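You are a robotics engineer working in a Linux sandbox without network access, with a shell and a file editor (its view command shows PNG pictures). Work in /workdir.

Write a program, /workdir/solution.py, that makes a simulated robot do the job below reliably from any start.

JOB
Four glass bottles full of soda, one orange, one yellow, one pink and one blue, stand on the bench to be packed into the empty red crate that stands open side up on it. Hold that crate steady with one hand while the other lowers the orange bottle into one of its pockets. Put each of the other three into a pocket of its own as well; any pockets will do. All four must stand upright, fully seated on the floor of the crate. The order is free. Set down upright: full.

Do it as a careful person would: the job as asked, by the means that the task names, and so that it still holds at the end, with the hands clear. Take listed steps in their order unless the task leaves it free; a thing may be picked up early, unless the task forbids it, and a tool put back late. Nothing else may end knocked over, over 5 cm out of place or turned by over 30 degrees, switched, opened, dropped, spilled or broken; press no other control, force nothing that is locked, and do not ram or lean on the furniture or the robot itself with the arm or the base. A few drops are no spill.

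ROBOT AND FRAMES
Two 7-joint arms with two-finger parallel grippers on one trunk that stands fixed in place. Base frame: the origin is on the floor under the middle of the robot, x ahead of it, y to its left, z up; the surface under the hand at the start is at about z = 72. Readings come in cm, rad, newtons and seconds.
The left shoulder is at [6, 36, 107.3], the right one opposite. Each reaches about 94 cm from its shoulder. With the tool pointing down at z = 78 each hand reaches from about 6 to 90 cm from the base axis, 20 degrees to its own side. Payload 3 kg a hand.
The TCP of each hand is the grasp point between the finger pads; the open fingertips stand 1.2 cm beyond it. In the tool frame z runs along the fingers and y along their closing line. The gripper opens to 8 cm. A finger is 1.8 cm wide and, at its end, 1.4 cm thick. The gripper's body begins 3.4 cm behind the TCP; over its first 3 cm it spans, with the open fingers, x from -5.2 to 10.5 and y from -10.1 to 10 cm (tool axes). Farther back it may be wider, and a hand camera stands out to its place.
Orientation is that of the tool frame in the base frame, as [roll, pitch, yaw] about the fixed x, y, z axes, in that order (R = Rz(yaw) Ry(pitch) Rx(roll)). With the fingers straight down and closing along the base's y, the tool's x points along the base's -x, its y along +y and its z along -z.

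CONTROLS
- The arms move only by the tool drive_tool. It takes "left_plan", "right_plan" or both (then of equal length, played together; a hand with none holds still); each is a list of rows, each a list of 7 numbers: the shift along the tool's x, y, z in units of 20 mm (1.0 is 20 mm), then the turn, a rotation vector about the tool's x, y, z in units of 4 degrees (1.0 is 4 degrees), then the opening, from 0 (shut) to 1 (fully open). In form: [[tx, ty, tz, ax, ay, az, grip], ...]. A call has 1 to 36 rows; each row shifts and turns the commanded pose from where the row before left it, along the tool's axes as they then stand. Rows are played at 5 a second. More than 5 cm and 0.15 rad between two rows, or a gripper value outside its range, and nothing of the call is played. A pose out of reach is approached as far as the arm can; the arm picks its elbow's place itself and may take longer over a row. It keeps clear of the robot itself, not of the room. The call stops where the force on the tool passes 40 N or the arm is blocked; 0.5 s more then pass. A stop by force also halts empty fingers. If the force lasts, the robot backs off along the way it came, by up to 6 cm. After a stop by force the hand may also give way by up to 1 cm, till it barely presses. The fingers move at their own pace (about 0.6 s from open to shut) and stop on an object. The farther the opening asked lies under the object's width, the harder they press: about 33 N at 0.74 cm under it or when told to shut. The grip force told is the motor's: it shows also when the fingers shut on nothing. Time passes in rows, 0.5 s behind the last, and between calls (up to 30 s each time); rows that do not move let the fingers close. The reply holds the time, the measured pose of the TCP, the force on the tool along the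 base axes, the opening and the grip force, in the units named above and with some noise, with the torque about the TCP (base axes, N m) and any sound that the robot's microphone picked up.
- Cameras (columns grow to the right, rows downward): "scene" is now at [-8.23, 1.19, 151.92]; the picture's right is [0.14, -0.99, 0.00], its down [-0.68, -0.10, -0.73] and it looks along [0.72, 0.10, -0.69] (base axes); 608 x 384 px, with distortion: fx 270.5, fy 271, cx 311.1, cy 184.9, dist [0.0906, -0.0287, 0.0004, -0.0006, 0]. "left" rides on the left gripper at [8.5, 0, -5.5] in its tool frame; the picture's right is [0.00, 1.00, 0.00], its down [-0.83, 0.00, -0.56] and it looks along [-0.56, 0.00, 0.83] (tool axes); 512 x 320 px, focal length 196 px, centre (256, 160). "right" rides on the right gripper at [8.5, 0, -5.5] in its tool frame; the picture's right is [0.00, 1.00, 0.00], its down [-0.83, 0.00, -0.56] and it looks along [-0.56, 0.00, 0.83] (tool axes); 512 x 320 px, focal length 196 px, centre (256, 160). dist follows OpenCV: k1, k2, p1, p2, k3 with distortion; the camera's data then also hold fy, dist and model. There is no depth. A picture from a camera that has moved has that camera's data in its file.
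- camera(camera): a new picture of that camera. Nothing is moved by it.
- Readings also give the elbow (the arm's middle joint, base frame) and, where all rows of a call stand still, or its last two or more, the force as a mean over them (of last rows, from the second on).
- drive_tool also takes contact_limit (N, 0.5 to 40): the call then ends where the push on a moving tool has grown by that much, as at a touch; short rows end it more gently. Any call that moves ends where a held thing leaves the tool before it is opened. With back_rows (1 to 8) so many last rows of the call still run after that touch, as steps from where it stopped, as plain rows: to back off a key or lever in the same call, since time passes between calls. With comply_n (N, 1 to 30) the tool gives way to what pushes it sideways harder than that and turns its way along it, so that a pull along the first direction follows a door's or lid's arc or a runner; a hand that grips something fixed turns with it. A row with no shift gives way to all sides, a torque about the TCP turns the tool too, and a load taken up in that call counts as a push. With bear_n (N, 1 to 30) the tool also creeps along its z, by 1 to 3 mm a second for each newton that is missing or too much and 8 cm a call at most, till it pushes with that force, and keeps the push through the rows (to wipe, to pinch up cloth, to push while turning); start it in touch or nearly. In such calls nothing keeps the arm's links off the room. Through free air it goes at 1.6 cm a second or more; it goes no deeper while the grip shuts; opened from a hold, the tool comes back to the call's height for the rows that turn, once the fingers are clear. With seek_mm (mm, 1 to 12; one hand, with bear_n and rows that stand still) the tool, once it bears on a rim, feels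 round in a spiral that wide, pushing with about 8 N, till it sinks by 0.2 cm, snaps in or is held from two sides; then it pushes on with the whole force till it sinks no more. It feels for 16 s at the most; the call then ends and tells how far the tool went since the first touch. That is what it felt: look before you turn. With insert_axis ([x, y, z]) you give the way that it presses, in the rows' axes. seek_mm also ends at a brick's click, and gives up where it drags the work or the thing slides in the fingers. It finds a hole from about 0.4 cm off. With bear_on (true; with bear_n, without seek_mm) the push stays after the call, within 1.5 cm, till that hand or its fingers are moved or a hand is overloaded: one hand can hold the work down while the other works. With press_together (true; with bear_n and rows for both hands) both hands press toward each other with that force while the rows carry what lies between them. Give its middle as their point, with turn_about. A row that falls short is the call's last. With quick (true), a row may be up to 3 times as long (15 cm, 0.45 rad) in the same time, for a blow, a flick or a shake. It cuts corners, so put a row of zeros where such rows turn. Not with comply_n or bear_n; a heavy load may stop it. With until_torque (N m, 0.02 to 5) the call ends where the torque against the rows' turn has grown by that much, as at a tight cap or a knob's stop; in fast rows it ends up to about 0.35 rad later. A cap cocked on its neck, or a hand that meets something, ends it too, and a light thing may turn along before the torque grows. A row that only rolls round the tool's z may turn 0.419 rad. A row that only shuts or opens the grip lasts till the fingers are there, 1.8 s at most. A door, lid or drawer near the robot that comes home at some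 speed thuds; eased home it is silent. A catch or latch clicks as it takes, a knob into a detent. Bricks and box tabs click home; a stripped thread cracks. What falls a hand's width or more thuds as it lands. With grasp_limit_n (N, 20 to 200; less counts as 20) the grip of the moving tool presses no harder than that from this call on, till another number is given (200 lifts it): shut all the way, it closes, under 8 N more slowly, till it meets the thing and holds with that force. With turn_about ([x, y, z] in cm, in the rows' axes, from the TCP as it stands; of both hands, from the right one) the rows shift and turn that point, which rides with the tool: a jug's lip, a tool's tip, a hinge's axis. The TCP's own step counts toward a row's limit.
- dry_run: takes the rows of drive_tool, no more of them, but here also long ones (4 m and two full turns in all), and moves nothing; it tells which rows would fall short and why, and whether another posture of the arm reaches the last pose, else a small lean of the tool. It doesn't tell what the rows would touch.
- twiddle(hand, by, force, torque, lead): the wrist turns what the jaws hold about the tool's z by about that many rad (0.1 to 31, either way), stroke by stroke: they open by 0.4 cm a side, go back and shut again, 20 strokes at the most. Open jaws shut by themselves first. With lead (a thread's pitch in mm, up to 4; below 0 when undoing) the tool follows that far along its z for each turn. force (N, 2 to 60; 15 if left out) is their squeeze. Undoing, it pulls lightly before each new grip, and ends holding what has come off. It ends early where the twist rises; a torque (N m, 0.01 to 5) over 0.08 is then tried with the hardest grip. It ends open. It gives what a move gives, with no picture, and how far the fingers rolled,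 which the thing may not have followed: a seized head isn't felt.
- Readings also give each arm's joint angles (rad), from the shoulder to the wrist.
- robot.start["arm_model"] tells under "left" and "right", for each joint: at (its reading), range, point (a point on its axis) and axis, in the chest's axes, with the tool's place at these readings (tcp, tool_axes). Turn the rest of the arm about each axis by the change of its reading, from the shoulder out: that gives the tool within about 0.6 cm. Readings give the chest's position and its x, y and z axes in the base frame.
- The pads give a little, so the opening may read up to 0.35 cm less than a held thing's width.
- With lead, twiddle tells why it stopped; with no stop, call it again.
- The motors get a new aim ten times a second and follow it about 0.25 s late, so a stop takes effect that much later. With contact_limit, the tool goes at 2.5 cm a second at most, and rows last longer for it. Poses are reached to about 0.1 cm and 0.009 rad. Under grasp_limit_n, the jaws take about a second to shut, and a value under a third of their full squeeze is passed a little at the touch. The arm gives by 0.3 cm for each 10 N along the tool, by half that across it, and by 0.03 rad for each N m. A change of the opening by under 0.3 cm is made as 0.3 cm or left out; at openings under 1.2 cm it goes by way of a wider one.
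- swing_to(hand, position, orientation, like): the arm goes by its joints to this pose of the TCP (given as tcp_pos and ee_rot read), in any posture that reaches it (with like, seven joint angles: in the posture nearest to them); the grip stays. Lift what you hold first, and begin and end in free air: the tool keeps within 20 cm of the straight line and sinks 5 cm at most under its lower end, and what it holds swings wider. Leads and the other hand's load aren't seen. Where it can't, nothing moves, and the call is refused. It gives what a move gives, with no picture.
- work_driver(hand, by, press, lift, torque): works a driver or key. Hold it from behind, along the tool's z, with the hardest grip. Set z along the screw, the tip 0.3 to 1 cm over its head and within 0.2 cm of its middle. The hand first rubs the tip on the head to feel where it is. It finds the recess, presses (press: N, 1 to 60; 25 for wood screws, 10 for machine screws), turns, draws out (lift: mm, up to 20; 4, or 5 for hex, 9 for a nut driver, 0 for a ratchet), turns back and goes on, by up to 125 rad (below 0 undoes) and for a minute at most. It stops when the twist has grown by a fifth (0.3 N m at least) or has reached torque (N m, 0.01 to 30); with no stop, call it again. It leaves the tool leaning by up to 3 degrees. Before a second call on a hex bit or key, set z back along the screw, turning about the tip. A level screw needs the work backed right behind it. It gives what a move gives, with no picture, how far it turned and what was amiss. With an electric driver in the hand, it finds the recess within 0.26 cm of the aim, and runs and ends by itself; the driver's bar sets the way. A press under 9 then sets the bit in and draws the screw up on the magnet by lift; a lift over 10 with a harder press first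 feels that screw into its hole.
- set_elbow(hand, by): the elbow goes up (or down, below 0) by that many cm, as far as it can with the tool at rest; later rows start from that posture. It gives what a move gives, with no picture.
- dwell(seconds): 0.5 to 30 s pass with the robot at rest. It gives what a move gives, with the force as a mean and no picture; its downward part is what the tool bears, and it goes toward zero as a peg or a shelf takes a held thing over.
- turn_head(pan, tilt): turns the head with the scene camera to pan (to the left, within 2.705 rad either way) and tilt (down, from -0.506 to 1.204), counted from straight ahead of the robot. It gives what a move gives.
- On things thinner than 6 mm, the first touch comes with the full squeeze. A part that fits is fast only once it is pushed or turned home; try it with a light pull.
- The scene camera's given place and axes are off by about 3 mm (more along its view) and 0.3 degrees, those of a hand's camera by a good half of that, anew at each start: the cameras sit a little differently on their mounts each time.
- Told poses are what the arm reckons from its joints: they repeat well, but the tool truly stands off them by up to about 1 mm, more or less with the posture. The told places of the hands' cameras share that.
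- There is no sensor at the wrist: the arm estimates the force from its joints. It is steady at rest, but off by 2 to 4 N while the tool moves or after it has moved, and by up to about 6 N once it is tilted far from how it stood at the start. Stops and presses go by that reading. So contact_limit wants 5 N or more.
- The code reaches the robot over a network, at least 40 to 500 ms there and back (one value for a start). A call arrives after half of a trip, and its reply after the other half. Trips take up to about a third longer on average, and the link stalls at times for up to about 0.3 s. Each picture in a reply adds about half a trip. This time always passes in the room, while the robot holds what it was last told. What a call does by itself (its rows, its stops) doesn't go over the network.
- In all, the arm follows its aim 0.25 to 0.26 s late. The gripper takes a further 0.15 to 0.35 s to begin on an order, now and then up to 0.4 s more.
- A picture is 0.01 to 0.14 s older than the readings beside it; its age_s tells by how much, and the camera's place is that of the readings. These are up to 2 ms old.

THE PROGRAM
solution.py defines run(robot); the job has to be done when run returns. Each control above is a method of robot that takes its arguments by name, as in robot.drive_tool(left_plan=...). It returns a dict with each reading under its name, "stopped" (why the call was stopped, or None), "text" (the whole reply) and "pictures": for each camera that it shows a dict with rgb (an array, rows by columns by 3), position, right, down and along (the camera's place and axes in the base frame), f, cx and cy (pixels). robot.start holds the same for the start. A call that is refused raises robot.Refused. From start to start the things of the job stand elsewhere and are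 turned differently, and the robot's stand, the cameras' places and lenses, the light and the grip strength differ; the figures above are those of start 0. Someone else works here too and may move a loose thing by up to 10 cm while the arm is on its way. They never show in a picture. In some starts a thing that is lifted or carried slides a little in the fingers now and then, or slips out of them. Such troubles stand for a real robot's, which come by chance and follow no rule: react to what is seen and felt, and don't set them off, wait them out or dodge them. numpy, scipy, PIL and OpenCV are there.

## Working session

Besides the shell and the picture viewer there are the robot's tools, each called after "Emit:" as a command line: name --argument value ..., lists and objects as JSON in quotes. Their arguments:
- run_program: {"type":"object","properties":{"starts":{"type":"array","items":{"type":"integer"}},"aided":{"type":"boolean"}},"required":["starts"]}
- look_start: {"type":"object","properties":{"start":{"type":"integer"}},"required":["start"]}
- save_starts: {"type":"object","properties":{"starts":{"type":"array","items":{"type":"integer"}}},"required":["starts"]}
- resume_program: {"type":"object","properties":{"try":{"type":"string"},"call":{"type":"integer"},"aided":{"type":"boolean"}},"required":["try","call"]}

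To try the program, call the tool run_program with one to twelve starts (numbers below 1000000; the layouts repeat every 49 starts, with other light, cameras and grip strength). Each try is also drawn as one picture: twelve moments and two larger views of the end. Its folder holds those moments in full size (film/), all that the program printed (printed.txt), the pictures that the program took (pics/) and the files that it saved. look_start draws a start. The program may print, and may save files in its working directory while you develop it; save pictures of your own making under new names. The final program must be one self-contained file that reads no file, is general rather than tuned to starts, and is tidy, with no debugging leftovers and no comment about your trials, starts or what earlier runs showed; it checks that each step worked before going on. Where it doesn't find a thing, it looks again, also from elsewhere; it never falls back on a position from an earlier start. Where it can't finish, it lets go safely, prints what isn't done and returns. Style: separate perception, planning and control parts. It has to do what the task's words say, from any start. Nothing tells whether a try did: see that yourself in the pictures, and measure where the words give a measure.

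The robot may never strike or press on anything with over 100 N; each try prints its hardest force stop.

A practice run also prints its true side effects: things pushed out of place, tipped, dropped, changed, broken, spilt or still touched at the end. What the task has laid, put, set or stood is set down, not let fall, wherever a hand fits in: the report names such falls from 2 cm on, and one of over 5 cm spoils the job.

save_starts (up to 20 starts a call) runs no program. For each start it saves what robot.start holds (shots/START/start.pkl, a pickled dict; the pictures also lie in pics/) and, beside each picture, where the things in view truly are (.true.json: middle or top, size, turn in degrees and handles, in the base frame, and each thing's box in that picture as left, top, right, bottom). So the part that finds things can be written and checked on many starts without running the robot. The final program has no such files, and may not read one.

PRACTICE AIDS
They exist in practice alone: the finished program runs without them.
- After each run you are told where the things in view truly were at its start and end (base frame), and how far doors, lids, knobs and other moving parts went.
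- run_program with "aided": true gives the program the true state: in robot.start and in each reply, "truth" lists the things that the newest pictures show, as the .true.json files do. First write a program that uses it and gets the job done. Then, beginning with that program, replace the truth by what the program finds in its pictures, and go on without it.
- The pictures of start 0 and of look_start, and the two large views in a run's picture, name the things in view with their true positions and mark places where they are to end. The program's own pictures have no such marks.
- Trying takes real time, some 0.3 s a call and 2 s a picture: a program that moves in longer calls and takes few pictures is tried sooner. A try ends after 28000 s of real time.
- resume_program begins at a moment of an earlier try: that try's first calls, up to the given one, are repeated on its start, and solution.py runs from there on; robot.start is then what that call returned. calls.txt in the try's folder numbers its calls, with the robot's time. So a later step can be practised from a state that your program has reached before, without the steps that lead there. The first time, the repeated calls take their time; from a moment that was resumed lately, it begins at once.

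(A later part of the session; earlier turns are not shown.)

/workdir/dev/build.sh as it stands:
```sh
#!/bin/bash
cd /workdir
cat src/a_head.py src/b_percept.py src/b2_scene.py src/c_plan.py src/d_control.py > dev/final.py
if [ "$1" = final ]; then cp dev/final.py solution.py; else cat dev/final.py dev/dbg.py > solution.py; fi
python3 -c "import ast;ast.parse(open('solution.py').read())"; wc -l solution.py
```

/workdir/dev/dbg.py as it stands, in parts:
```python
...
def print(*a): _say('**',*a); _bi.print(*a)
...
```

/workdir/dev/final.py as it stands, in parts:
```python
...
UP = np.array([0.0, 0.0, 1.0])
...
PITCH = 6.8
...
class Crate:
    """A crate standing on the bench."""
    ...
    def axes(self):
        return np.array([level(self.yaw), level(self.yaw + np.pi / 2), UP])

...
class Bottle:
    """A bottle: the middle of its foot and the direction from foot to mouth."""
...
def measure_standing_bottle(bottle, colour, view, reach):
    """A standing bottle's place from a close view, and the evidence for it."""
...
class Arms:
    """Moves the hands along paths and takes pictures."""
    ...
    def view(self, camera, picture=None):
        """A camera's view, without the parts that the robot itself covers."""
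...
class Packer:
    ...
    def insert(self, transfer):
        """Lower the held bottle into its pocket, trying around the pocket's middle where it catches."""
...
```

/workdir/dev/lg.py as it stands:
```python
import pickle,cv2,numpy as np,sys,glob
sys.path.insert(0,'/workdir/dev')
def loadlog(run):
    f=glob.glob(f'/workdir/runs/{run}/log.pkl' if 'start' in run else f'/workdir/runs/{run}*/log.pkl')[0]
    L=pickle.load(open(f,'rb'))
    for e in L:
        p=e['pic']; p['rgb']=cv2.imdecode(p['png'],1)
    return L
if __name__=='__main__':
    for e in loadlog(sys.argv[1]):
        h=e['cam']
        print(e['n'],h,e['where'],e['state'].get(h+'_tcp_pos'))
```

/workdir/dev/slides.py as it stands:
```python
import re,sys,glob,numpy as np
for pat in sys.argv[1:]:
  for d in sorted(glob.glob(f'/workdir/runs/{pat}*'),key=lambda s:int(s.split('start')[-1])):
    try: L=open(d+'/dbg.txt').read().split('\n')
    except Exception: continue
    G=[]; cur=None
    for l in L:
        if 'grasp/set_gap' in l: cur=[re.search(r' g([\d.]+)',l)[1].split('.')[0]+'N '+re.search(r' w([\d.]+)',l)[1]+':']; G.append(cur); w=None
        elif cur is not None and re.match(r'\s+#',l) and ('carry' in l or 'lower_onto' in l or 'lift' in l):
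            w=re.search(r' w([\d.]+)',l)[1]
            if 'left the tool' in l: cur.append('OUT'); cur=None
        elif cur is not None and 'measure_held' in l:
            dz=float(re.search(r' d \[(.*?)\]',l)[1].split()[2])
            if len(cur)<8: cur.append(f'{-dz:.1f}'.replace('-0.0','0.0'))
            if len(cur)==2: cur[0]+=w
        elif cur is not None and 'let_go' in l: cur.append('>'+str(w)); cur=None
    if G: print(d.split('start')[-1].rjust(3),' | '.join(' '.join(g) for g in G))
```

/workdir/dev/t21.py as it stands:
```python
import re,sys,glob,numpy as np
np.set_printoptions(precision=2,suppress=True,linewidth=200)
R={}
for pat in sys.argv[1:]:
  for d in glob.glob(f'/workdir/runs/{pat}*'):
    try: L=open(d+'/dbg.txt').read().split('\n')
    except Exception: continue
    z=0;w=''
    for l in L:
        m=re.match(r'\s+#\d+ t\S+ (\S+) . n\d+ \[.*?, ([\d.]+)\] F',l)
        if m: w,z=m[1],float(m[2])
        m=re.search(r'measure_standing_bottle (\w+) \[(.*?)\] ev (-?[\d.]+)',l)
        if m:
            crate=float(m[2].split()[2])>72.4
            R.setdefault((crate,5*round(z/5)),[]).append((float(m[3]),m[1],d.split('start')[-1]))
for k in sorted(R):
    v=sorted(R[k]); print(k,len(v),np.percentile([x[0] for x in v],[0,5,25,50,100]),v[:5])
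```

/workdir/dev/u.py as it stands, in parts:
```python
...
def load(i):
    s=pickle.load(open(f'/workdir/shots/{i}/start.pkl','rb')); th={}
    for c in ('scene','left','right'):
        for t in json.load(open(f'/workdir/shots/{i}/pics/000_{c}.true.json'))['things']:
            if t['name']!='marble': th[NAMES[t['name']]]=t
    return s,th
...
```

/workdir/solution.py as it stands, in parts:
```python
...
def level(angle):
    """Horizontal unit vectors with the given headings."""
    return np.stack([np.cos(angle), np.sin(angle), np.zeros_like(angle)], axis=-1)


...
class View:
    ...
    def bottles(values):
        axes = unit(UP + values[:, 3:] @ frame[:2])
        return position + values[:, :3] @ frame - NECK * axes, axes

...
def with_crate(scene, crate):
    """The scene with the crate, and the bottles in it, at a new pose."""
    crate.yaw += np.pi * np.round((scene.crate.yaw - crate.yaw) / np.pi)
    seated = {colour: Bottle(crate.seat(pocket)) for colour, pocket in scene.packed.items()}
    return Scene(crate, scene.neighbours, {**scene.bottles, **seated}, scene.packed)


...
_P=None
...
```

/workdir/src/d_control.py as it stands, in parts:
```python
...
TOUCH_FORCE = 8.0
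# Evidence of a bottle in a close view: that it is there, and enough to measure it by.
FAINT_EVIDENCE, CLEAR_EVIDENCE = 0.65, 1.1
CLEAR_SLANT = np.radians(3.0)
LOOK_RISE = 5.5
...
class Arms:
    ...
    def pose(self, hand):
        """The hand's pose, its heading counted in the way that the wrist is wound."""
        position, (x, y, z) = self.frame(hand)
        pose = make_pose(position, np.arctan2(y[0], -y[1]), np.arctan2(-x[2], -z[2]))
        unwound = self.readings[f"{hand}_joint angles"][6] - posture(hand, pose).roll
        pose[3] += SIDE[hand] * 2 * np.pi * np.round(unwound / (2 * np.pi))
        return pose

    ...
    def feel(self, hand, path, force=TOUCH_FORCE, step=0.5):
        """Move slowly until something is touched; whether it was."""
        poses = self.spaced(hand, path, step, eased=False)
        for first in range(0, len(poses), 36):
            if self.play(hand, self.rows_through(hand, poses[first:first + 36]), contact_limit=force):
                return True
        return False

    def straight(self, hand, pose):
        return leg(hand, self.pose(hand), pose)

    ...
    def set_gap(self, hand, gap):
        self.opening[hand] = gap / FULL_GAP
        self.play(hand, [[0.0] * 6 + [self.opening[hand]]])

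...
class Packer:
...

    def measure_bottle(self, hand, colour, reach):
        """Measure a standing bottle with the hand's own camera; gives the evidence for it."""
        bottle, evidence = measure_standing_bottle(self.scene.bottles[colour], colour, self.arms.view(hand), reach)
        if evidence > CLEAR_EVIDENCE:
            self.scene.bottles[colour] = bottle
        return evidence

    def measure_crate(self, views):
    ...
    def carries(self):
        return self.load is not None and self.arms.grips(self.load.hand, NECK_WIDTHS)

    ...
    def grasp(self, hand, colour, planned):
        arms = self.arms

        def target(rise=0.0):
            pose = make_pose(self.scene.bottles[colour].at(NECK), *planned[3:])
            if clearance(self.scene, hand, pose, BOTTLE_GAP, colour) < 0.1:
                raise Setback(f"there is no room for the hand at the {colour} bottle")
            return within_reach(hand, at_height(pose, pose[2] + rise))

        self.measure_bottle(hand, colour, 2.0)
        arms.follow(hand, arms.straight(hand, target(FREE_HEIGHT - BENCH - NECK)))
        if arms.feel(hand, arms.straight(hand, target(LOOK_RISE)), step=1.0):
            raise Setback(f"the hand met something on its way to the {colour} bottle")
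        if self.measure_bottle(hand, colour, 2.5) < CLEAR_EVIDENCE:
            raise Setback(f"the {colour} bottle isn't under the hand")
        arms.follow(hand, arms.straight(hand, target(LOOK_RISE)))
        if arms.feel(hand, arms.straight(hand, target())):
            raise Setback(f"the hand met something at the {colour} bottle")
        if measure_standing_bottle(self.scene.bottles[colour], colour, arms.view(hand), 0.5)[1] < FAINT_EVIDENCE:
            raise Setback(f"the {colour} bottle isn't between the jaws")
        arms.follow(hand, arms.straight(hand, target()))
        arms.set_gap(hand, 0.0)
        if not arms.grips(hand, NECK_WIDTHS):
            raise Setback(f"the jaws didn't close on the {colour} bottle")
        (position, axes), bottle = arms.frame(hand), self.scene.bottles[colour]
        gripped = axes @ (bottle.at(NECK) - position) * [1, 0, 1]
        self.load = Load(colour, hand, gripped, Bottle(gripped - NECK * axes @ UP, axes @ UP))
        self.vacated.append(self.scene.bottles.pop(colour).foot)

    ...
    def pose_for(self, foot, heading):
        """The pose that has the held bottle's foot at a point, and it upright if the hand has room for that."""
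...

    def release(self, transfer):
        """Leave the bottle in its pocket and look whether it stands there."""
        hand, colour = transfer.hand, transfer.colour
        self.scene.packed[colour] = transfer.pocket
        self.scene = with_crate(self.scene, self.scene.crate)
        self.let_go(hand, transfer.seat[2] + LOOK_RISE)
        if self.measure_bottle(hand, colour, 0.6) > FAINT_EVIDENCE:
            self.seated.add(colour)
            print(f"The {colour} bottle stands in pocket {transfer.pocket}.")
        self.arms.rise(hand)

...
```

Emit:
run_program --starts '[28,29,30,31,32,33,34,35,36,37,38,39]'

```text
start 28: the program ran to its end; ended at 390 s after 173 calls; force stops 0; side effects: none; picture: runs/011_start28/film.png
truly, at the start (base frame, cm): spare crate middle [65.2, 2.2, 89.5], turned 180.0 degrees; full orange soda middle [75.9, 40.9, 83.4], turned -85.0 degrees; full lemon soda middle [69.0, 33.0, 83.4], turned -90.0 degrees; full rose soda middle [46.6, -19.3, 83.4], turned 142.0 degrees; full blueberry soda middle [69.0, -28.0, 83.4], turned -90.0 degrees; marble middle [46.6, -19.3, 92.3], slid to 5.3 (shut 0.0, open 5.3)
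truly, at the end (base frame, cm): spare crate middle [65.1, 2.1, 89.5], turned 180.0 degrees; full orange soda middle [75.3, 5.2, 84.2], turned -135.0 degrees; full lemon soda middle [61.6, -1.3, 84.2], turned -143.0 degrees; full rose soda middle [68.6, 5.9, 84.2], turned 139.0 degrees; full blueberry soda middle [61.9, 5.7, 84.2], turned -92.0 degrees
truly, parts that move: marble slides from 0 (shut) to 53 (open) mm: 53 at the start, 53 to 53 on the way, 53 at the end
The orange bottle stands in pocket (4, 2).
The yellow bottle stands in pocket (2, 1).
The pink bottle stands in pocket (3, 2).
The blue bottle stands in pocket (2, 2).
All four are packed.

start 29: the program ran to its end; ended at 351 s after 171 calls; force stops 0; side effects: none; picture: runs/011_start29/film.png
truly, at the start (base frame, cm): spare crate middle [61.5, -1.5, 89.5], turned 166.0 degrees; full orange soda middle [71.1, 37.7, 83.4], turned 82.0 degrees; full lemon soda middle [76.4, 22.3, 83.4], turned 175.0 degrees; full rose soda middle [48.5, -28.7, 83.4], turned -71.0 degrees; full blueberry soda middle [48.9, -43.1, 83.4], turned 174.0 degrees; marble middle [48.5, -28.7, 92.3], slid to 5.3 (shut 0.0, open 5.3)
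truly, at the end (base frame, cm): spare crate middle [61.5, -1.5, 89.5], turned 167.0 degrees; full orange soda middle [52.3, 4.1, 84.2], turned -23.0 degrees; full lemon soda middle [57.3, -3.9, 84.2], turned -174.0 degrees; full rose soda middle [59.1, 2.8, 84.2], turned -69.0 degrees; full blueberry soda middle [65.8, 1.1, 84.2], turned -177.0 degrees
truly, parts that move: marble slides from 0 (shut) to 53 (open) mm: 53 at the start, 53 to 53 on the way, 53 at the end
The orange bottle stands in pocket (1, 2).
The yellow bottle stands in pocket (2, 1).
The pink bottle stands in pocket (2, 2).
The blue bottle stands in pocket (3, 2).
All four are packed.

start 30: the program ran to its end; ended at 372 s after 168 calls; force stops 0; side effects: none; picture: runs/011_start30/film.png
truly, at the start (base frame, cm): spare crate middle [63.3, -0.3, 89.5], turned 176.0 degrees; full orange soda middle [58.6, 49.2, 83.4], turned -114.0 degrees; full lemon soda middle [69.0, 38.0, 83.4], turned -90.0 degrees; full rose soda middle [63.6, -31.6, 83.4], turned -43.0 degrees; full blueberry soda middle [69.0, -23.0, 83.4], turned -90.0 degrees
truly, at the end (base frame, cm): spare crate middle [63.2, -0.3, 89.5], turned 176.0 degrees; full orange soda middle [73.8, 2.4, 84.2], turned -113.0 degrees; full lemon soda middle [59.6, -3.9, 84.2], turned -92.0 degrees; full rose soda middle [60.0, 3.1, 84.2], turned -40.0 degrees; full blueberry soda middle [67.3, 2.6, 84.2], turned -95.0 degrees
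truly, parts that move: marble slides from 0 (shut) to 53 (open) mm: 53 at the start, 53 to 53 on the way, 53 at the end
The orange bottle stands in pocket (4, 2).
The yellow bottle stands in pocket (2, 1).
The pink bottle stands in pocket (2, 2).
The blue bottle stands in pocket (3, 2).
All four are packed.

start 31: the program ran to its end; ended at 406 s after 169 calls; force stops 0; side effects: none; picture: runs/011_start31/film.png
truly, at the start (base frame, cm): spare crate middle [59.5, 3.6, 89.5], turned -90.0 degrees; full orange soda middle [57.8, 43.8, 83.4], turned -71.0 degrees; full lemon soda middle [74.2, 32.9, 83.4], turned -88.0 degrees; full rose soda middle [58.2, -43.4, 83.4], turned -166.0 degrees; full blueberry soda middle [62.5, -26.1, 83.4], turned 179.0 degrees
truly, at the end (base frame, cm): spare crate middle [59.6, 3.6, 89.5], turned -89.0 degrees; full orange soda middle [62.9, 7.2, 84.2], turned -78.0 degrees; full lemon soda middle [63.2, -6.6, 84.2], turned -32.0 degrees; full rose soda middle [63.2, 0.1, 84.2], turned -167.0 degrees; full blueberry soda middle [63.0, 13.8, 84.2], turned 125.0 degrees
truly, parts that move: marble slides from 0 (shut) to 53 (open) mm: 53 at the start, 53 to 53 on the way, 53 at the end
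The orange bottle stands in pocket (2, 2).
The yellow bottle stands in pocket (4, 2).
The pink bottle stands in pocket (3, 2).
The blue bottle stands in pocket (1, 2).
All four are packed.

start 32: the program ran to its end; ended at 341 s after 173 calls; force stops 0; side effects: none; picture: runs/011_start32/film.png
truly, at the start (base frame, cm): spare crate middle [66.1, -1.4, 89.5], turned 89.0 degrees; full orange soda middle [46.8, 23.5, 83.4], turned 86.0 degrees; full lemon soda middle [76.5, 31.0, 83.4], turned -73.0 degrees; full rose soda middle [49.2, -36.8, 83.4], turned 94.0 degrees; full blueberry soda middle [68.0, -42.0, 83.4], turned 21.0 degrees
truly, at the end (base frame, cm): spare crate middle [66.1, -1.5, 89.5], turned 89.0 degrees; full orange soda middle [69.8, 8.8, 84.2], turned 127.0 degrees; full lemon soda middle [62.8, 2.0, 84.2], turned -75.0 degrees; full rose soda middle [69.6, -5.0, 84.2], turned 96.0 degrees; full blueberry soda middle [69.6, 1.7, 84.2], turned 22.0 degrees
truly, parts that move: marble slides from 0 (shut) to 53 (open) mm: 53 at the start, 53 to 53 on the way, 53 at the end
The orange bottle stands in pocket (1, 2).
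The yellow bottle stands in pocket (2, 1).
The pink bottle stands in pocket (3, 2).
The blue bottle stands in pocket (2, 2).
All four are packed.

start 33: the program ran to its end; ended at 380 s after 170 calls; force stops 0; side effects: none; picture: runs/011_start33/film.png
truly, at the start (base frame, cm): spare crate middle [63.8, -3.1, 89.5], turned 85.0 degrees; full orange soda middle [46.2, 28.3, 83.4], turned -93.0 degrees; full lemon soda middle [82.0, 39.0, 83.4], turned 22.0 degrees; full rose soda middle [44.3, -38.3, 83.4], turned -91.0 degrees; full blueberry soda middle [57.0, -50.3, 83.4], turned 31.0 degrees; marble middle [46.2, 28.3, 92.3], slid to 5.3 (shut 0.0, open 5.3)
truly, at the end (base frame, cm): spare crate middle [63.7, -3.1, 89.5], turned 85.0 degrees; full orange soda middle [67.5, 0.1, 84.2], turned -94.0 degrees; full lemon soda middle [59.4, -13.0, 84.2], turned 176.0 degrees; full rose soda middle [67.3, -6.8, 84.2], turned -91.0 degrees; full blueberry soda middle [60.8, 0.7, 84.2], turned 31.0 degrees
truly, parts that move: marble slides from 0 (shut) to 53 (open) mm: 53 at the start, 53 to 53 on the way, 53 at the end
The orange bottle stands in pocket (3, 1).
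The yellow bottle stands in pocket (1, 2).
The pink bottle stands in pocket (2, 1).
The blue bottle stands in pocket (3, 2).
All four are packed.

start 34: the program ran to its end; ended at 336 s after 169 calls; force stops 0; side effects: none; picture: runs/011_start34/film.png
truly, at the start (base frame, cm): spare crate middle [56.9, 6.0, 89.5], turned 91.0 degrees; full orange soda middle [46.1, 55.0, 83.4], turned -174.0 degrees; full lemon soda middle [60.1, 34.8, 83.4], turned -90.0 degrees; full rose soda middle [54.1, -24.1, 83.4], turned -59.0 degrees; full blueberry soda middle [64.0, -23.0, 83.4], turned -90.0 degrees
truly, at the end (base frame, cm): spare crate middle [56.9, 6.0, 89.5], turned 91.0 degrees; full orange soda middle [60.3, 9.5, 84.2], turned -175.0 degrees; full lemon soda middle [60.4, -4.3, 84.2], turned -44.0 degrees; full rose soda middle [60.6, 16.3, 84.2], turned -72.0 degrees; full blueberry soda middle [60.8, 2.7, 84.2], turned -100.0 degrees
truly, parts that move: marble slides from 0 (shut) to 53 (open) mm: 53 at the start, 53 to 53 on the way, 53 at the end
The orange bottle stands in pocket (2, 2).
The yellow bottle stands in pocket (4, 2).
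The pink bottle stands in pocket (1, 2).
The blue bottle stands in pocket (3, 2).
All four are packed.

start 35: the program ran to its end; ended at 360 s after 170 calls; force stops 0; side effects: none; picture: runs/011_start35/film.png
truly, at the start (base frame, cm): spare crate middle [61.4, 3.6, 89.5], turned 7.0 degrees; full orange soda middle [46.4, 28.5, 83.4], turned 71.0 degrees; full lemon soda middle [81.2, 37.9, 83.4], turned -89.0 degrees; full rose soda middle [56.1, -26.6, 83.4], turned 95.0 degrees; full blueberry soda middle [79.5, -30.8, 83.4], turned -165.0 degrees
truly, at the end (base frame, cm): spare crate middle [61.4, 3.6, 89.5], turned 7.0 degrees; full orange soda middle [71.1, 8.2, 84.2], turned 71.0 degrees; full lemon soda middle [58.4, -0.3, 84.2], turned -88.0 degrees; full rose soda middle [57.5, 6.5, 84.2], turned 96.0 degrees; full blueberry soda middle [64.2, 7.3, 84.2], turned -168.0 degrees
truly, parts that move: marble slides from 0 (shut) to 53 (open) mm: 53 at the start, 53 to 53 on the way, 53 at the end
The orange bottle stands in pocket (4, 2).
The yellow bottle stands in pocket (2, 1).
The pink bottle stands in pocket (2, 2).
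The blue bottle stands in pocket (3, 2).
All four are packed.

start 36: the program ran to its end; ended at 356 s after 169 calls; force stops 0; side effects: none; picture: runs/011_start36/film.png
truly, at the start (base frame, cm): spare crate middle [69.0, 3.0, 89.5], turned -90.0 degrees; full orange soda middle [47.5, 14.7, 83.4], turned 50.0 degrees; full lemon soda middle [69.0, 33.0, 83.4], turned -90.0 degrees; full rose soda middle [63.5, -37.0, 83.4], turned 0.0 degrees; full blueberry soda middle [86.6, -28.8, 83.4], turned -159.0 degrees
truly, at the end (base frame, cm): spare crate middle [69.1, 3.0, 89.5], turned -90.0 degrees; full orange soda middle [72.6, 6.3, 84.2], turned 35.0 degrees; full lemon soda middle [72.7, -0.6, 84.2], turned -32.0 degrees; full rose soda middle [65.7, -7.4, 84.2], turned -1.0 degrees; full blueberry soda middle [65.7, -0.5, 84.2], turned -77.0 degrees
truly, parts that move: marble slides from 0 (shut) to 53 (open) mm: 53 at the start, 53 to 53 on the way, 53 at the end
The orange bottle stands in pocket (2, 2).
The yellow bottle stands in pocket (3, 2).
The pink bottle stands in pocket (4, 1).
The blue bottle stands in pocket (3, 1).
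All four are packed.

start 37: the program ran to its end; ended at 378 s after 169 calls; force stops 0; side effects: none; picture: runs/011_start37/film.png
truly, at the start (base frame, cm): spare crate middle [58.9, -2.2, 89.5], turned -69.0 degrees; full orange soda middle [53.4, 40.9, 83.4], turned 3.0 degrees; full lemon soda middle [78.1, 41.4, 83.4], turned -110.0 degrees; full rose soda middle [59.6, -34.8, 83.4], turned -94.0 degrees; full blueberry soda middle [86.1, -32.7, 83.4], turned 67.0 degrees
truly, at the end (base frame, cm): spare crate middle [58.9, -2.2, 89.5], turned -69.0 degrees; full orange soda middle [61.2, 2.2, 84.2], turned 4.0 degrees; full lemon soda middle [63.4, -4.1, 84.2], turned -111.0 degrees; full rose soda middle [58.6, 8.4, 84.2], turned -151.0 degrees; full blueberry soda middle [66.1, -10.6, 84.2], turned 92.0 degrees
truly, parts that move: marble slides from 0 (shut) to 53 (open) mm: 53 at the start, 53 to 53 on the way, 53 at the end
The orange bottle stands in pocket (2, 2).
The yellow bottle stands in pocket (3, 2).
The pink bottle stands in pocket (1, 2).
The blue bottle stands in pocket (4, 2).
All four are packed.

start 38: the program ran to its end; ended at 433 s after 168 calls; force stops 0; side effects: none; picture: runs/011_start38/film.png
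truly, at the start (base frame, cm): spare crate middle [56.7, -7.0, 89.5], turned -171.0 degrees; full orange soda middle [41.7, 15.4, 83.4], turned 3.0 degrees; full lemon soda middle [55.4, 28.9, 83.4], turned -91.0 degrees; full rose soda middle [53.0, -37.5, 83.4], turned -55.0 degrees; full blueberry soda middle [64.0, -33.0, 83.4], turned -90.0 degrees
truly, at the end (base frame, cm): spare crate middle [56.6, -7.2, 89.5], turned -171.0 degrees; full orange soda middle [66.2, -2.3, 84.2], turned -24.0 degrees; full lemon soda middle [53.8, -11.2, 84.2], turned -94.0 degrees; full rose soda middle [59.7, -3.1, 84.2], turned -50.0 degrees; full blueberry soda middle [53.1, -4.4, 84.2], turned -83.0 degrees
truly, parts that move: marble slides from 0 (shut) to 53 (open) mm: 53 at the start, 53 to 53 on the way, 53 at the end
The orange bottle stands in pocket (4, 2).
The yellow bottle stands in pocket (2, 1).
The pink bottle stands in pocket (3, 2).
The blue bottle stands in pocket (2, 2).
All four are packed.

start 39: the program ran to its end; ended at 371 s after 170 calls; force stops 0; side effects: none; picture: runs/011_start39/film.png
truly, at the start (base frame, cm): spare crate middle [60.2, 6.2, 89.5], turned 178.0 degrees; full orange soda middle [64.2, 30.0, 83.4], turned -171.0 degrees; full lemon soda middle [45.7, 35.7, 83.4], turned 1.0 degrees; full rose soda middle [46.5, -48.3, 83.4], turned -161.0 degrees; full blueberry soda middle [64.4, -45.2, 83.4], turned 2.0 degrees
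truly, at the end (base frame, cm): spare crate middle [60.2, 6.2, 89.5], turned 178.0 degrees; full orange soda middle [70.6, 9.4, 84.2], turned -49.0 degrees; full lemon soda middle [56.9, 2.9, 84.2], turned -7.0 degrees; full rose soda middle [57.2, 9.7, 84.2], turned -165.0 degrees; full blueberry soda middle [63.9, 9.4, 84.2], turned 4.0 degrees
truly, parts that move: marble slides from 0 (shut) to 53 (open) mm: 53 at the start, 53 to 53 on the way, 53 at the end
The orange bottle stands in pocket (4, 2).
The yellow bottle stands in pocket (2, 1).
The pink bottle stands in pocket (2, 2).
The blue bottle stands in pocket (3, 2).
All four are packed.
```

View /workdir/runs/011_start36/film.png

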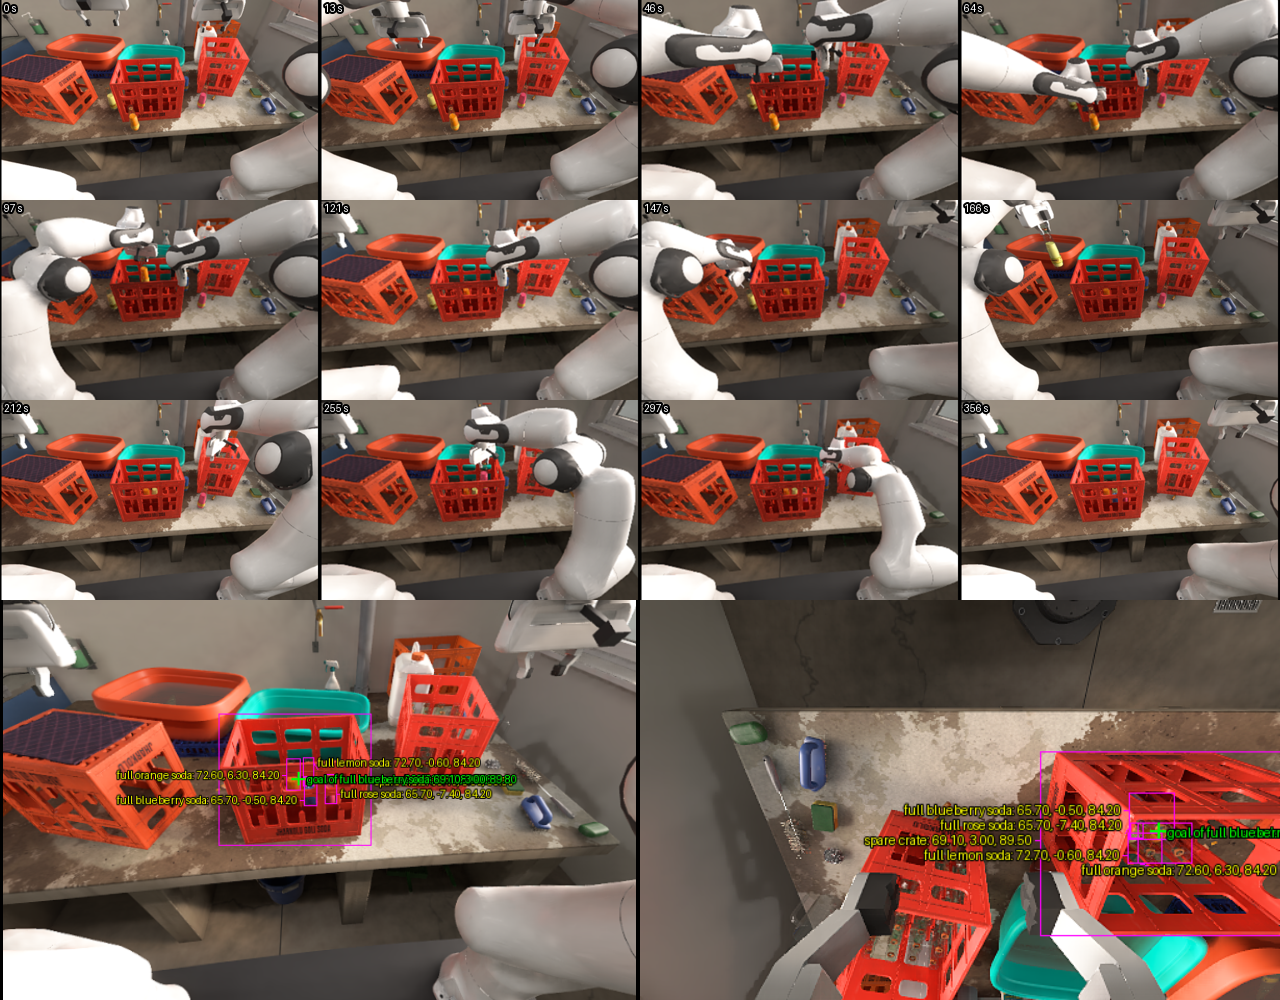

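```bash
cd /workdir && python3 dev/sum.py 011 | cut -c1-150; python3 dev/t21.py 011 | cut -c1-200; python3 dev/slides.py 011 | cut -c1-220 | head -12
```

```text
== 011_start28 minw 3.44 min held ev 1.06 min crate sup 0.72 catches 1
== 011_start29 minw 3.35 min held ev 1.05 min crate sup 0.67 catches 0
== 011_start30 minw 3.51 min held ev 1.27 min crate sup 0.76 catches 1
== 011_start31 minw 3.52 min held ev 1.29 min crate sup 0.82 catches 0
== 011_start32 minw 3.67 min held ev 1.25 min crate sup 0.76 catches 0
== 011_start33 minw 3.54 min held ev 1.5 min crate sup 0.62 catches 0
== 011_start34 minw 3.36 min held ev 1.34 min crate sup 0.77 catches 0
== 011_start35 minw 3.35 min held ev 1.21 min crate sup 0.74 catches 0
== 011_start36 minw 3.63 min held ev 1.6 min crate sup 0.61 catches 0
== 011_start37 minw 3.35 min held ev 1.18 min crate sup 0.65 catches 0
== 011_start38 minw 3.52 min held ev 1.24 min crate sup 0.75 catches 0
== 011_start39 minw 3.4 min held ev 1.21 min crate sup 0.7 catches 0
(False, 90) 21 [0.96 1.16 1.52 1.69 2.13] [(0.96, 'orange', '28'), (1.16, 'orange', '31'), (1.29, 'orange', '30'), (1.49, 'pink', '28'), (1.49, 'pink', '38')]
(False, 95) 27 [1.34 1.37 1.48 1.66 2.09] [(1.34, 'yellow', '39'), (1.37, 'orange', '29'), (1.37, 'pink', '29'), (1.4, 'orange', '37'), (1.41, 'yellow', '28')]
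(False, 100) 48 [1.22 1.4  1.77 1.92 2.39] [(1.22, 'orange', '28'), (1.31, 'orange', '31'), (1.38, 'orange', '37'), (1.43, 'orange', '30'), (1.45, 'orange', '29')]
(False, 105) 12 [0.9  0.92 1.03 1.3  1.85] [(0.9, 'orange', '31'), (0.94, 'orange', '29'), (1.0, 'orange', '34'), (1.04, 'orange', '28'), (1.12, 'orange', '37')]
(False, 115) 36 [0.96 1.11 1.3  1.45 2.24] [(0.96, 'pink', '38'), (1.1, 'blue', '38'), (1.11, 'blue', '39'), (1.15, 'pink', '39'), (1.16, 'pink', '31')]
(True, 100) 48 [0.87 1.07 1.27 1.5  2.07] [(0.87, 'blue', '38'), (1.01, 'pink', '29'), (1.07, 'blue', '28'), (1.07, 'pink', '39'), (1.12, 'pink', '35')]
 28 24N 3.64:3.64 0.1 0.1 0.5 0.3 0.0 0.4 -0.1 >3.44 | 25N 3.7:3.7 0.1 0.0 0.0 0.1 0.1 0.0 >3.68 | 24N 3.7:3.7 0.2 0.3 0.2 0.4 0.3 0.3 >3.68 | 25N 3.58:3.52 0.3 0.3 0.2 0.2 0.4 0.3 >3.52
 29 31N 3.59:3.5 -0.1 0.0 0.0 0.1 0.5 0.4 >3.42 | 31N 3.66:3.65 -0.1 -0.1 -0.1 0.2 0.4 0.6 >3.35 | 31N 3.56:3.52 -0.1 -0.1 0.0 0.0 0.0 -0.1 >3.51 | 31N 3.6:3.52 -0.1 -0.1 0.0 0.3 0.3 0.3 >3.42
 30 22N 3.67:3.67 0.1 0.1 0.1 -0.3 0.1 0.8 >3.67 | 23N 3.59:3.51 0.3 0.1 0.1 0.2 0.1 0.1 >3.51 | 23N 3.71:3.71 0.0 0.0 0.0 0.0 -0.1 0.0 >3.71 | 23N 3.55:3.55 0.0 0.1 0.1 0.2 0.1 0.1 0.2 >3.55
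 31 26N 3.69:3.69 0.0 0.0 0.0 0.1 0.3 0.8 >3.52 | 26N 3.7:3.7 0.0 0.0 0.0 0.3 0.3 0.3 >3.61 | 25N 3.69:3.69 0.1 0.1 0.1 0.2 0.2 0.2 >3.67 | 25N 3.64:3.64 0.2 0.1 0.2 0.2 0.3 0.3 >3.6
 32 29N 3.67:3.67 0.1 0.1 0.2 0.1 -0.1 0.0 >3.67 | 28N 3.67:3.67 0.1 0.1 0.0 -0.2 0.2 0.1 >3.67 | 29N 3.7:3.7 0.0 0.0 0.1 0.0 0.1 0.0 >3.7 | 29N 3.67:3.67 0.0 0.0 0.0 0.1 0.0 0.1 >3.67
 33 27N 3.67:3.67 -0.1 -0.1 0.0 0.0 0.0 0.7 >3.64 | 27N 3.71:3.71 0.0 0.0 0.0 -0.1 -0.1 0.0 >3.71 | 28N 3.54:3.54 0.3 0.3 0.3 0.3 0.3 0.1 >3.54 | 27N 3.65:3.65 0.3 0.3 0.3 0.2 0.2 0.1 >3.64
 34 43N 3.65:3.65 0.1 0.0 0.1 0.0 0.0 0.1 >3.65 | 42N 3.62:3.62 0.0 0.0 0.1 0.8 0.7 0.8 >3.36 | 42N 3.65:3.65 0.2 0.4 0.2 0.5 0.5 0.5 >3.58 | 42N 3.62:3.55 0.4 0.3 0.4 0.5 0.4 0.5 >3.48
 35 42N 3.59:3.59 -0.1 -0.1 0.0 0.0 0.0 0.0 >3.54 | 42N 3.59:3.59 -0.1 -0.1 0.0 0.0 0.0 0.0 >3.51 | 42N 3.56:3.56 0.0 0.6 0.9 0.9 0.9 0.9 >3.35 | 42N 3.67:3.67 0.1 0.0 0.0 0.0 0.0 -0.3 >3.67
 36 42N 3.66:3.66 0.0 0.0 0.0 0.0 0.0 0.0 >3.66 | 42N 3.66:3.66 0.0 -0.1 0.0 0.0 0.0 0.0 >3.66 | 41N 3.63:3.63 -0.1 -0.1 -0.1 -0.1 -0.1 -0.1 >3.63 | 42N 3.66:3.66 -0.1 -0.1 -0.1 -0.1 -0.1 0.0 >3.66
 37 41N 3.56:3.56 0.1 0.1 0.1 0.0 0.1 0.1 >3.54 | 41N 3.67:3.67 0.1 0.1 0.0 0.6 0.7 0.8 >3.51 | 40N 3.58:3.58 0.1 0.4 0.8 0.7 0.7 0.7 >3.35 | 41N 3.64:3.64 0.1 0.1 0.1 0.1 0.2 0.2 >3.58
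 38 39N 3.61:3.61 0.1 0.0 0.0 0.0 0.0 0.0 >3.61 | 39N 3.68:3.7 0.0 0.0 0.0 0.0 0.0 0.0 >3.68 | 39N 3.61:3.61 0.1 0.1 0.1 0.1 0.1 0.2 >3.59 | 39N 3.61:3.59 0.1 0.1 0.1 0.2 -0.1 0.2 >3.52
 39 24N 3.71:3.71 0.2 0.1 0.1 0.6 0.5 0.9 >3.54 | 24N 3.71:3.71 -0.2 0.1 0.5 0.5 0.8 0.9 >3.5 | 24N 3.6:3.57 0.2 0.2 0.0 0.5 0.3 0.7 >3.4 | 24N 3.71:3.71 0.1 0.2 0.2 0.0 0.2 0.4 >3.57
```

```bash
cd /workdir && cat > dev/t23.py <<'E'
import sys,types,glob,re; sys.path.insert(0,'/workdir/dev')
from lg import *; from u import *
exec(open('/workdir/dev/final.py').read())
np.set_printoptions(precision=2,suppress=True,linewidth=200)
neg=[];pos=[];high=[]
for d in sorted(glob.glob('/workdir/runs/01[01]_start*')):
    run=d.split('/')[-1]
    L={e['n']:e for e in loadlog(run) if 'release' in e['where']}
    for l in open(d+'/dbg.txt'):
        m=re.search(r'fit_crate (\S+) (\S+) (\S+)',l)
        if m: crate=Crate(float(m[1]),float(m[2]),np.radians(float(m[3])))
        m=re.search(r'>(\d+) measure_standing_bottle (\w+) \[(.*?)\] ev (-?[\d.]+)',l)
        if m and int(m[1]) in L:
            e=L[int(m[1])]; v=Arms(types.SimpleNamespace(start=e['state'])).view(e['cam'],e['pic']); foot=np.array(m[3].split(),float)
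            pos.append(float(m[4]))
            for k in (0,1):
                for s in (-1,1): neg.append(measure_standing_bottle(Bottle(foot+s*PITCH*crate.axes[k]),m[2],v,0.6)[1])
            high.append(measure_standing_bottle(Bottle(foot-6*UP),m[2],v,0.6)[1])
for n,x in (('pos',pos),('neg',neg),('wrong height',high)): print(n,len(x),np.percentile(x,[0,5,50,95,99,100]))
E
export OMP_NUM_THREADS=1 OPENBLAS_NUM_THREADS=1; python3 dev/t23.py
python3 - <<'E'
import sys; sys.path.insert(0,'/workdir/dev')
from u import *
print({i:load(i)[0]['left_tcp_pos'] for i in range(40,49)})
E
```

```text
pos 80 [0.87 1.07 1.52 2.06 2.09 2.11]
neg 320 [-0.03  0.08  0.51  1.25  1.5   1.79]
wrong height 80 [0.24 0.44 0.72 1.06 1.1  1.13]
{40: [50.45, 14.85, 135.17], 41: [52.46, 19.75, 131.97], 42: [46.63, 21.78, 139.35], 43: [53.56, 21.11, 133.64], 44: [42.8, 22.95, 139.55], 45: [40.52, 6.88, 139.15], 46: [42.65, 23.1, 141.09], 47: [51.64, 13.83, 135.01], 48: [51.21, 36.55, 138.88]}
```

```bash
cd /workdir && python3 - <<'E'
def sub(path, old, new):
    s=open(path).read(); assert s.count(old)==1,(path,old,s.count(old)); open(path,'w').write(s.replace(old,new))
D='src/d_control.py'
sub(D,'''# Evidence of a bottle in a close view: that it is there, and enough to measure it by.
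FAINT_EVIDENCE, CLEAR_EVIDENCE = 0.65, 1.1
''','''# Evidence of a bottle in a close view: enough to confirm, to correct and to overrule what is expected.
FAINT_EVIDENCE, FAIR_EVIDENCE, CLEAR_EVIDENCE = 0.65, 0.95, 1.1
''')
sub(D,'''    def measure_bottle(self, hand, colour, reach):
        """Measure a standing bottle with the hand's own camera; gives the evidence for it."""
        bottle, evidence = measure_standing_bottle(self.scene.bottles[colour], colour, self.arms.view(hand), reach)
        if evidence > CLEAR_EVIDENCE:
            self.scene.bottles[colour] = bottle
        return evidence
''','''    def measure_bottle(self, hand, colour, reach, least):
        """Measure a standing bottle with the hand's own camera; whether it showed well enough."""
        bottle, evidence = measure_standing_bottle(self.scene.bottles[colour], colour, self.arms.view(hand), reach)
        if evidence > least:
            self.scene.bottles[colour] = bottle
        return evidence > least
''')
sub(D,"        self.measure_bottle(hand, colour, 2.0)\n","        self.measure_bottle(hand, colour, 2.0, CLEAR_EVIDENCE)\n")
sub(D,"if self.measure_bottle(hand, colour, 2.5) < CLEAR_EVIDENCE:","if not self.measure_bottle(hand, colour, 2.5, FAIR_EVIDENCE):")
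sub(D,'''    def release(self, transfer):
        """Leave the bottle in its pocket and look whether it stands there."""
''','''    def release(self, transfer):
        """Leave the bottle in its pocket and look whether it stands there, more strictly if it wasn't felt to."""
''')
sub(D,'''        hand, colour = transfer.hand, transfer.colour
        self.scene.packed''','''        hand, colour, least = transfer.hand, transfer.colour, FAINT_EVIDENCE if self.carries() else CLEAR_EVIDENCE
        self.scene.packed''')
sub(D,"if self.measure_bottle(hand, colour, 0.6) > FAINT_EVIDENCE:","if self.measure_bottle(hand, colour, 0.6, least):")
E
cat > dev/inject.py <<'E'


# ---- belief corruption, to exercise the recovery paths ----
_MODES={50.45:'far',52.46:'grasp',46.63:'hold',53.56:'lift',42.8:'carry',40.52:'blind',42.65:'late',51.64:'post',51.21:'loss'}
_DONE=set()
def _mode(): return _MODES.get(_P.start['left_tcp_pos'][0])
def _once(m):
    if _mode()==m and m not in _DONE: _DONE.add(m); print('INJECT',m); return True
def _shift(p,dx,dy,dyaw=0): c=p.scene.crate; p.scene=with_crate(p.scene,Crate(c.x+dx,c.y+dy,c.yaw+dyaw))
def _patch(cls,name):
    def deco(fn):
        old=getattr(cls,name); setattr(cls,name,lambda s,*a,**k: fn(old,s,*a,**k))
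    return deco
def _callers(): return [x.name for x in _tb.extract_stack()]
@_patch(Packer,'survey')
def _a(old,s,views):
    old(s,views)
    if _once('far'): s.scene.bottles['orange']=Bottle(s.scene.bottles['orange'].foot+[-7,5,0])
@_patch(Packer,'grasp')
def _b(old,s,hand,colour,planned):
    if colour=='yellow' and _once('grasp'): s.scene.bottles[colour]=Bottle(s.scene.bottles[colour].foot+[-3,3,0])
    old(s,hand,colour,planned)
@_patch(Packer,'notice_moves')
def _c(old,s):
    o=old(s)
    if 'hold_crate' in _callers() and _once('hold'): _shift(s,-3,2.2)
    if 'carry' in _callers() and s.load.colour=='pink' and _once('carry'): _shift(s,-4,5)
    return o
@_patch(Packer,'lift')
def _d(old,s):
    old(s)
    if s.load.colour=='yellow' and _once('lift'): _shift(s,6,-7,0.15)
@_patch(Packer,'measure_bottle')
def _e(old,s,hand,colour,reach,least):
    o=old(s,hand,colour,reach,least)
    if reach==2.5 and colour=='pink' and _once('late'):
        s.scene.bottles[colour]=Bottle(s.scene.bottles[colour].foot+3.0*level(s.arms.pose(hand)[3]+np.pi/2))
    return o
@_patch(Packer,'insert')
def _f(old,s,t):
    if t.colour=='yellow' and _once('post'): t=t._replace(pocket=(t.pocket[0]+(0.5 if t.pocket[0]<3 else -0.5),1.5))
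    old(s,t)
@_patch(Packer,'lower_onto')
def _g(old,s,foot,heading):
    if s.load.colour=='pink' and _once('loss'):
        h=s.load.hand; s.arms.feel(h,s.arms.straight(h,s.pose_for(foot+4*UP,heading))); s.arms.set_gap(h,5.2)
    return old(s,foot,heading)
_fb=find_bottle
def find_bottle(colour,views,scene,near=None):
    return (None,0.0) if colour=='blue' and _mode()=='blind' else _fb(colour,views,scene,near)
E
dev/build.sh; cat dev/inject.py >> solution.py; python3 -c "import ast;ast.parse(open('solution.py').read())"
```

```text
1453 solution.py
```

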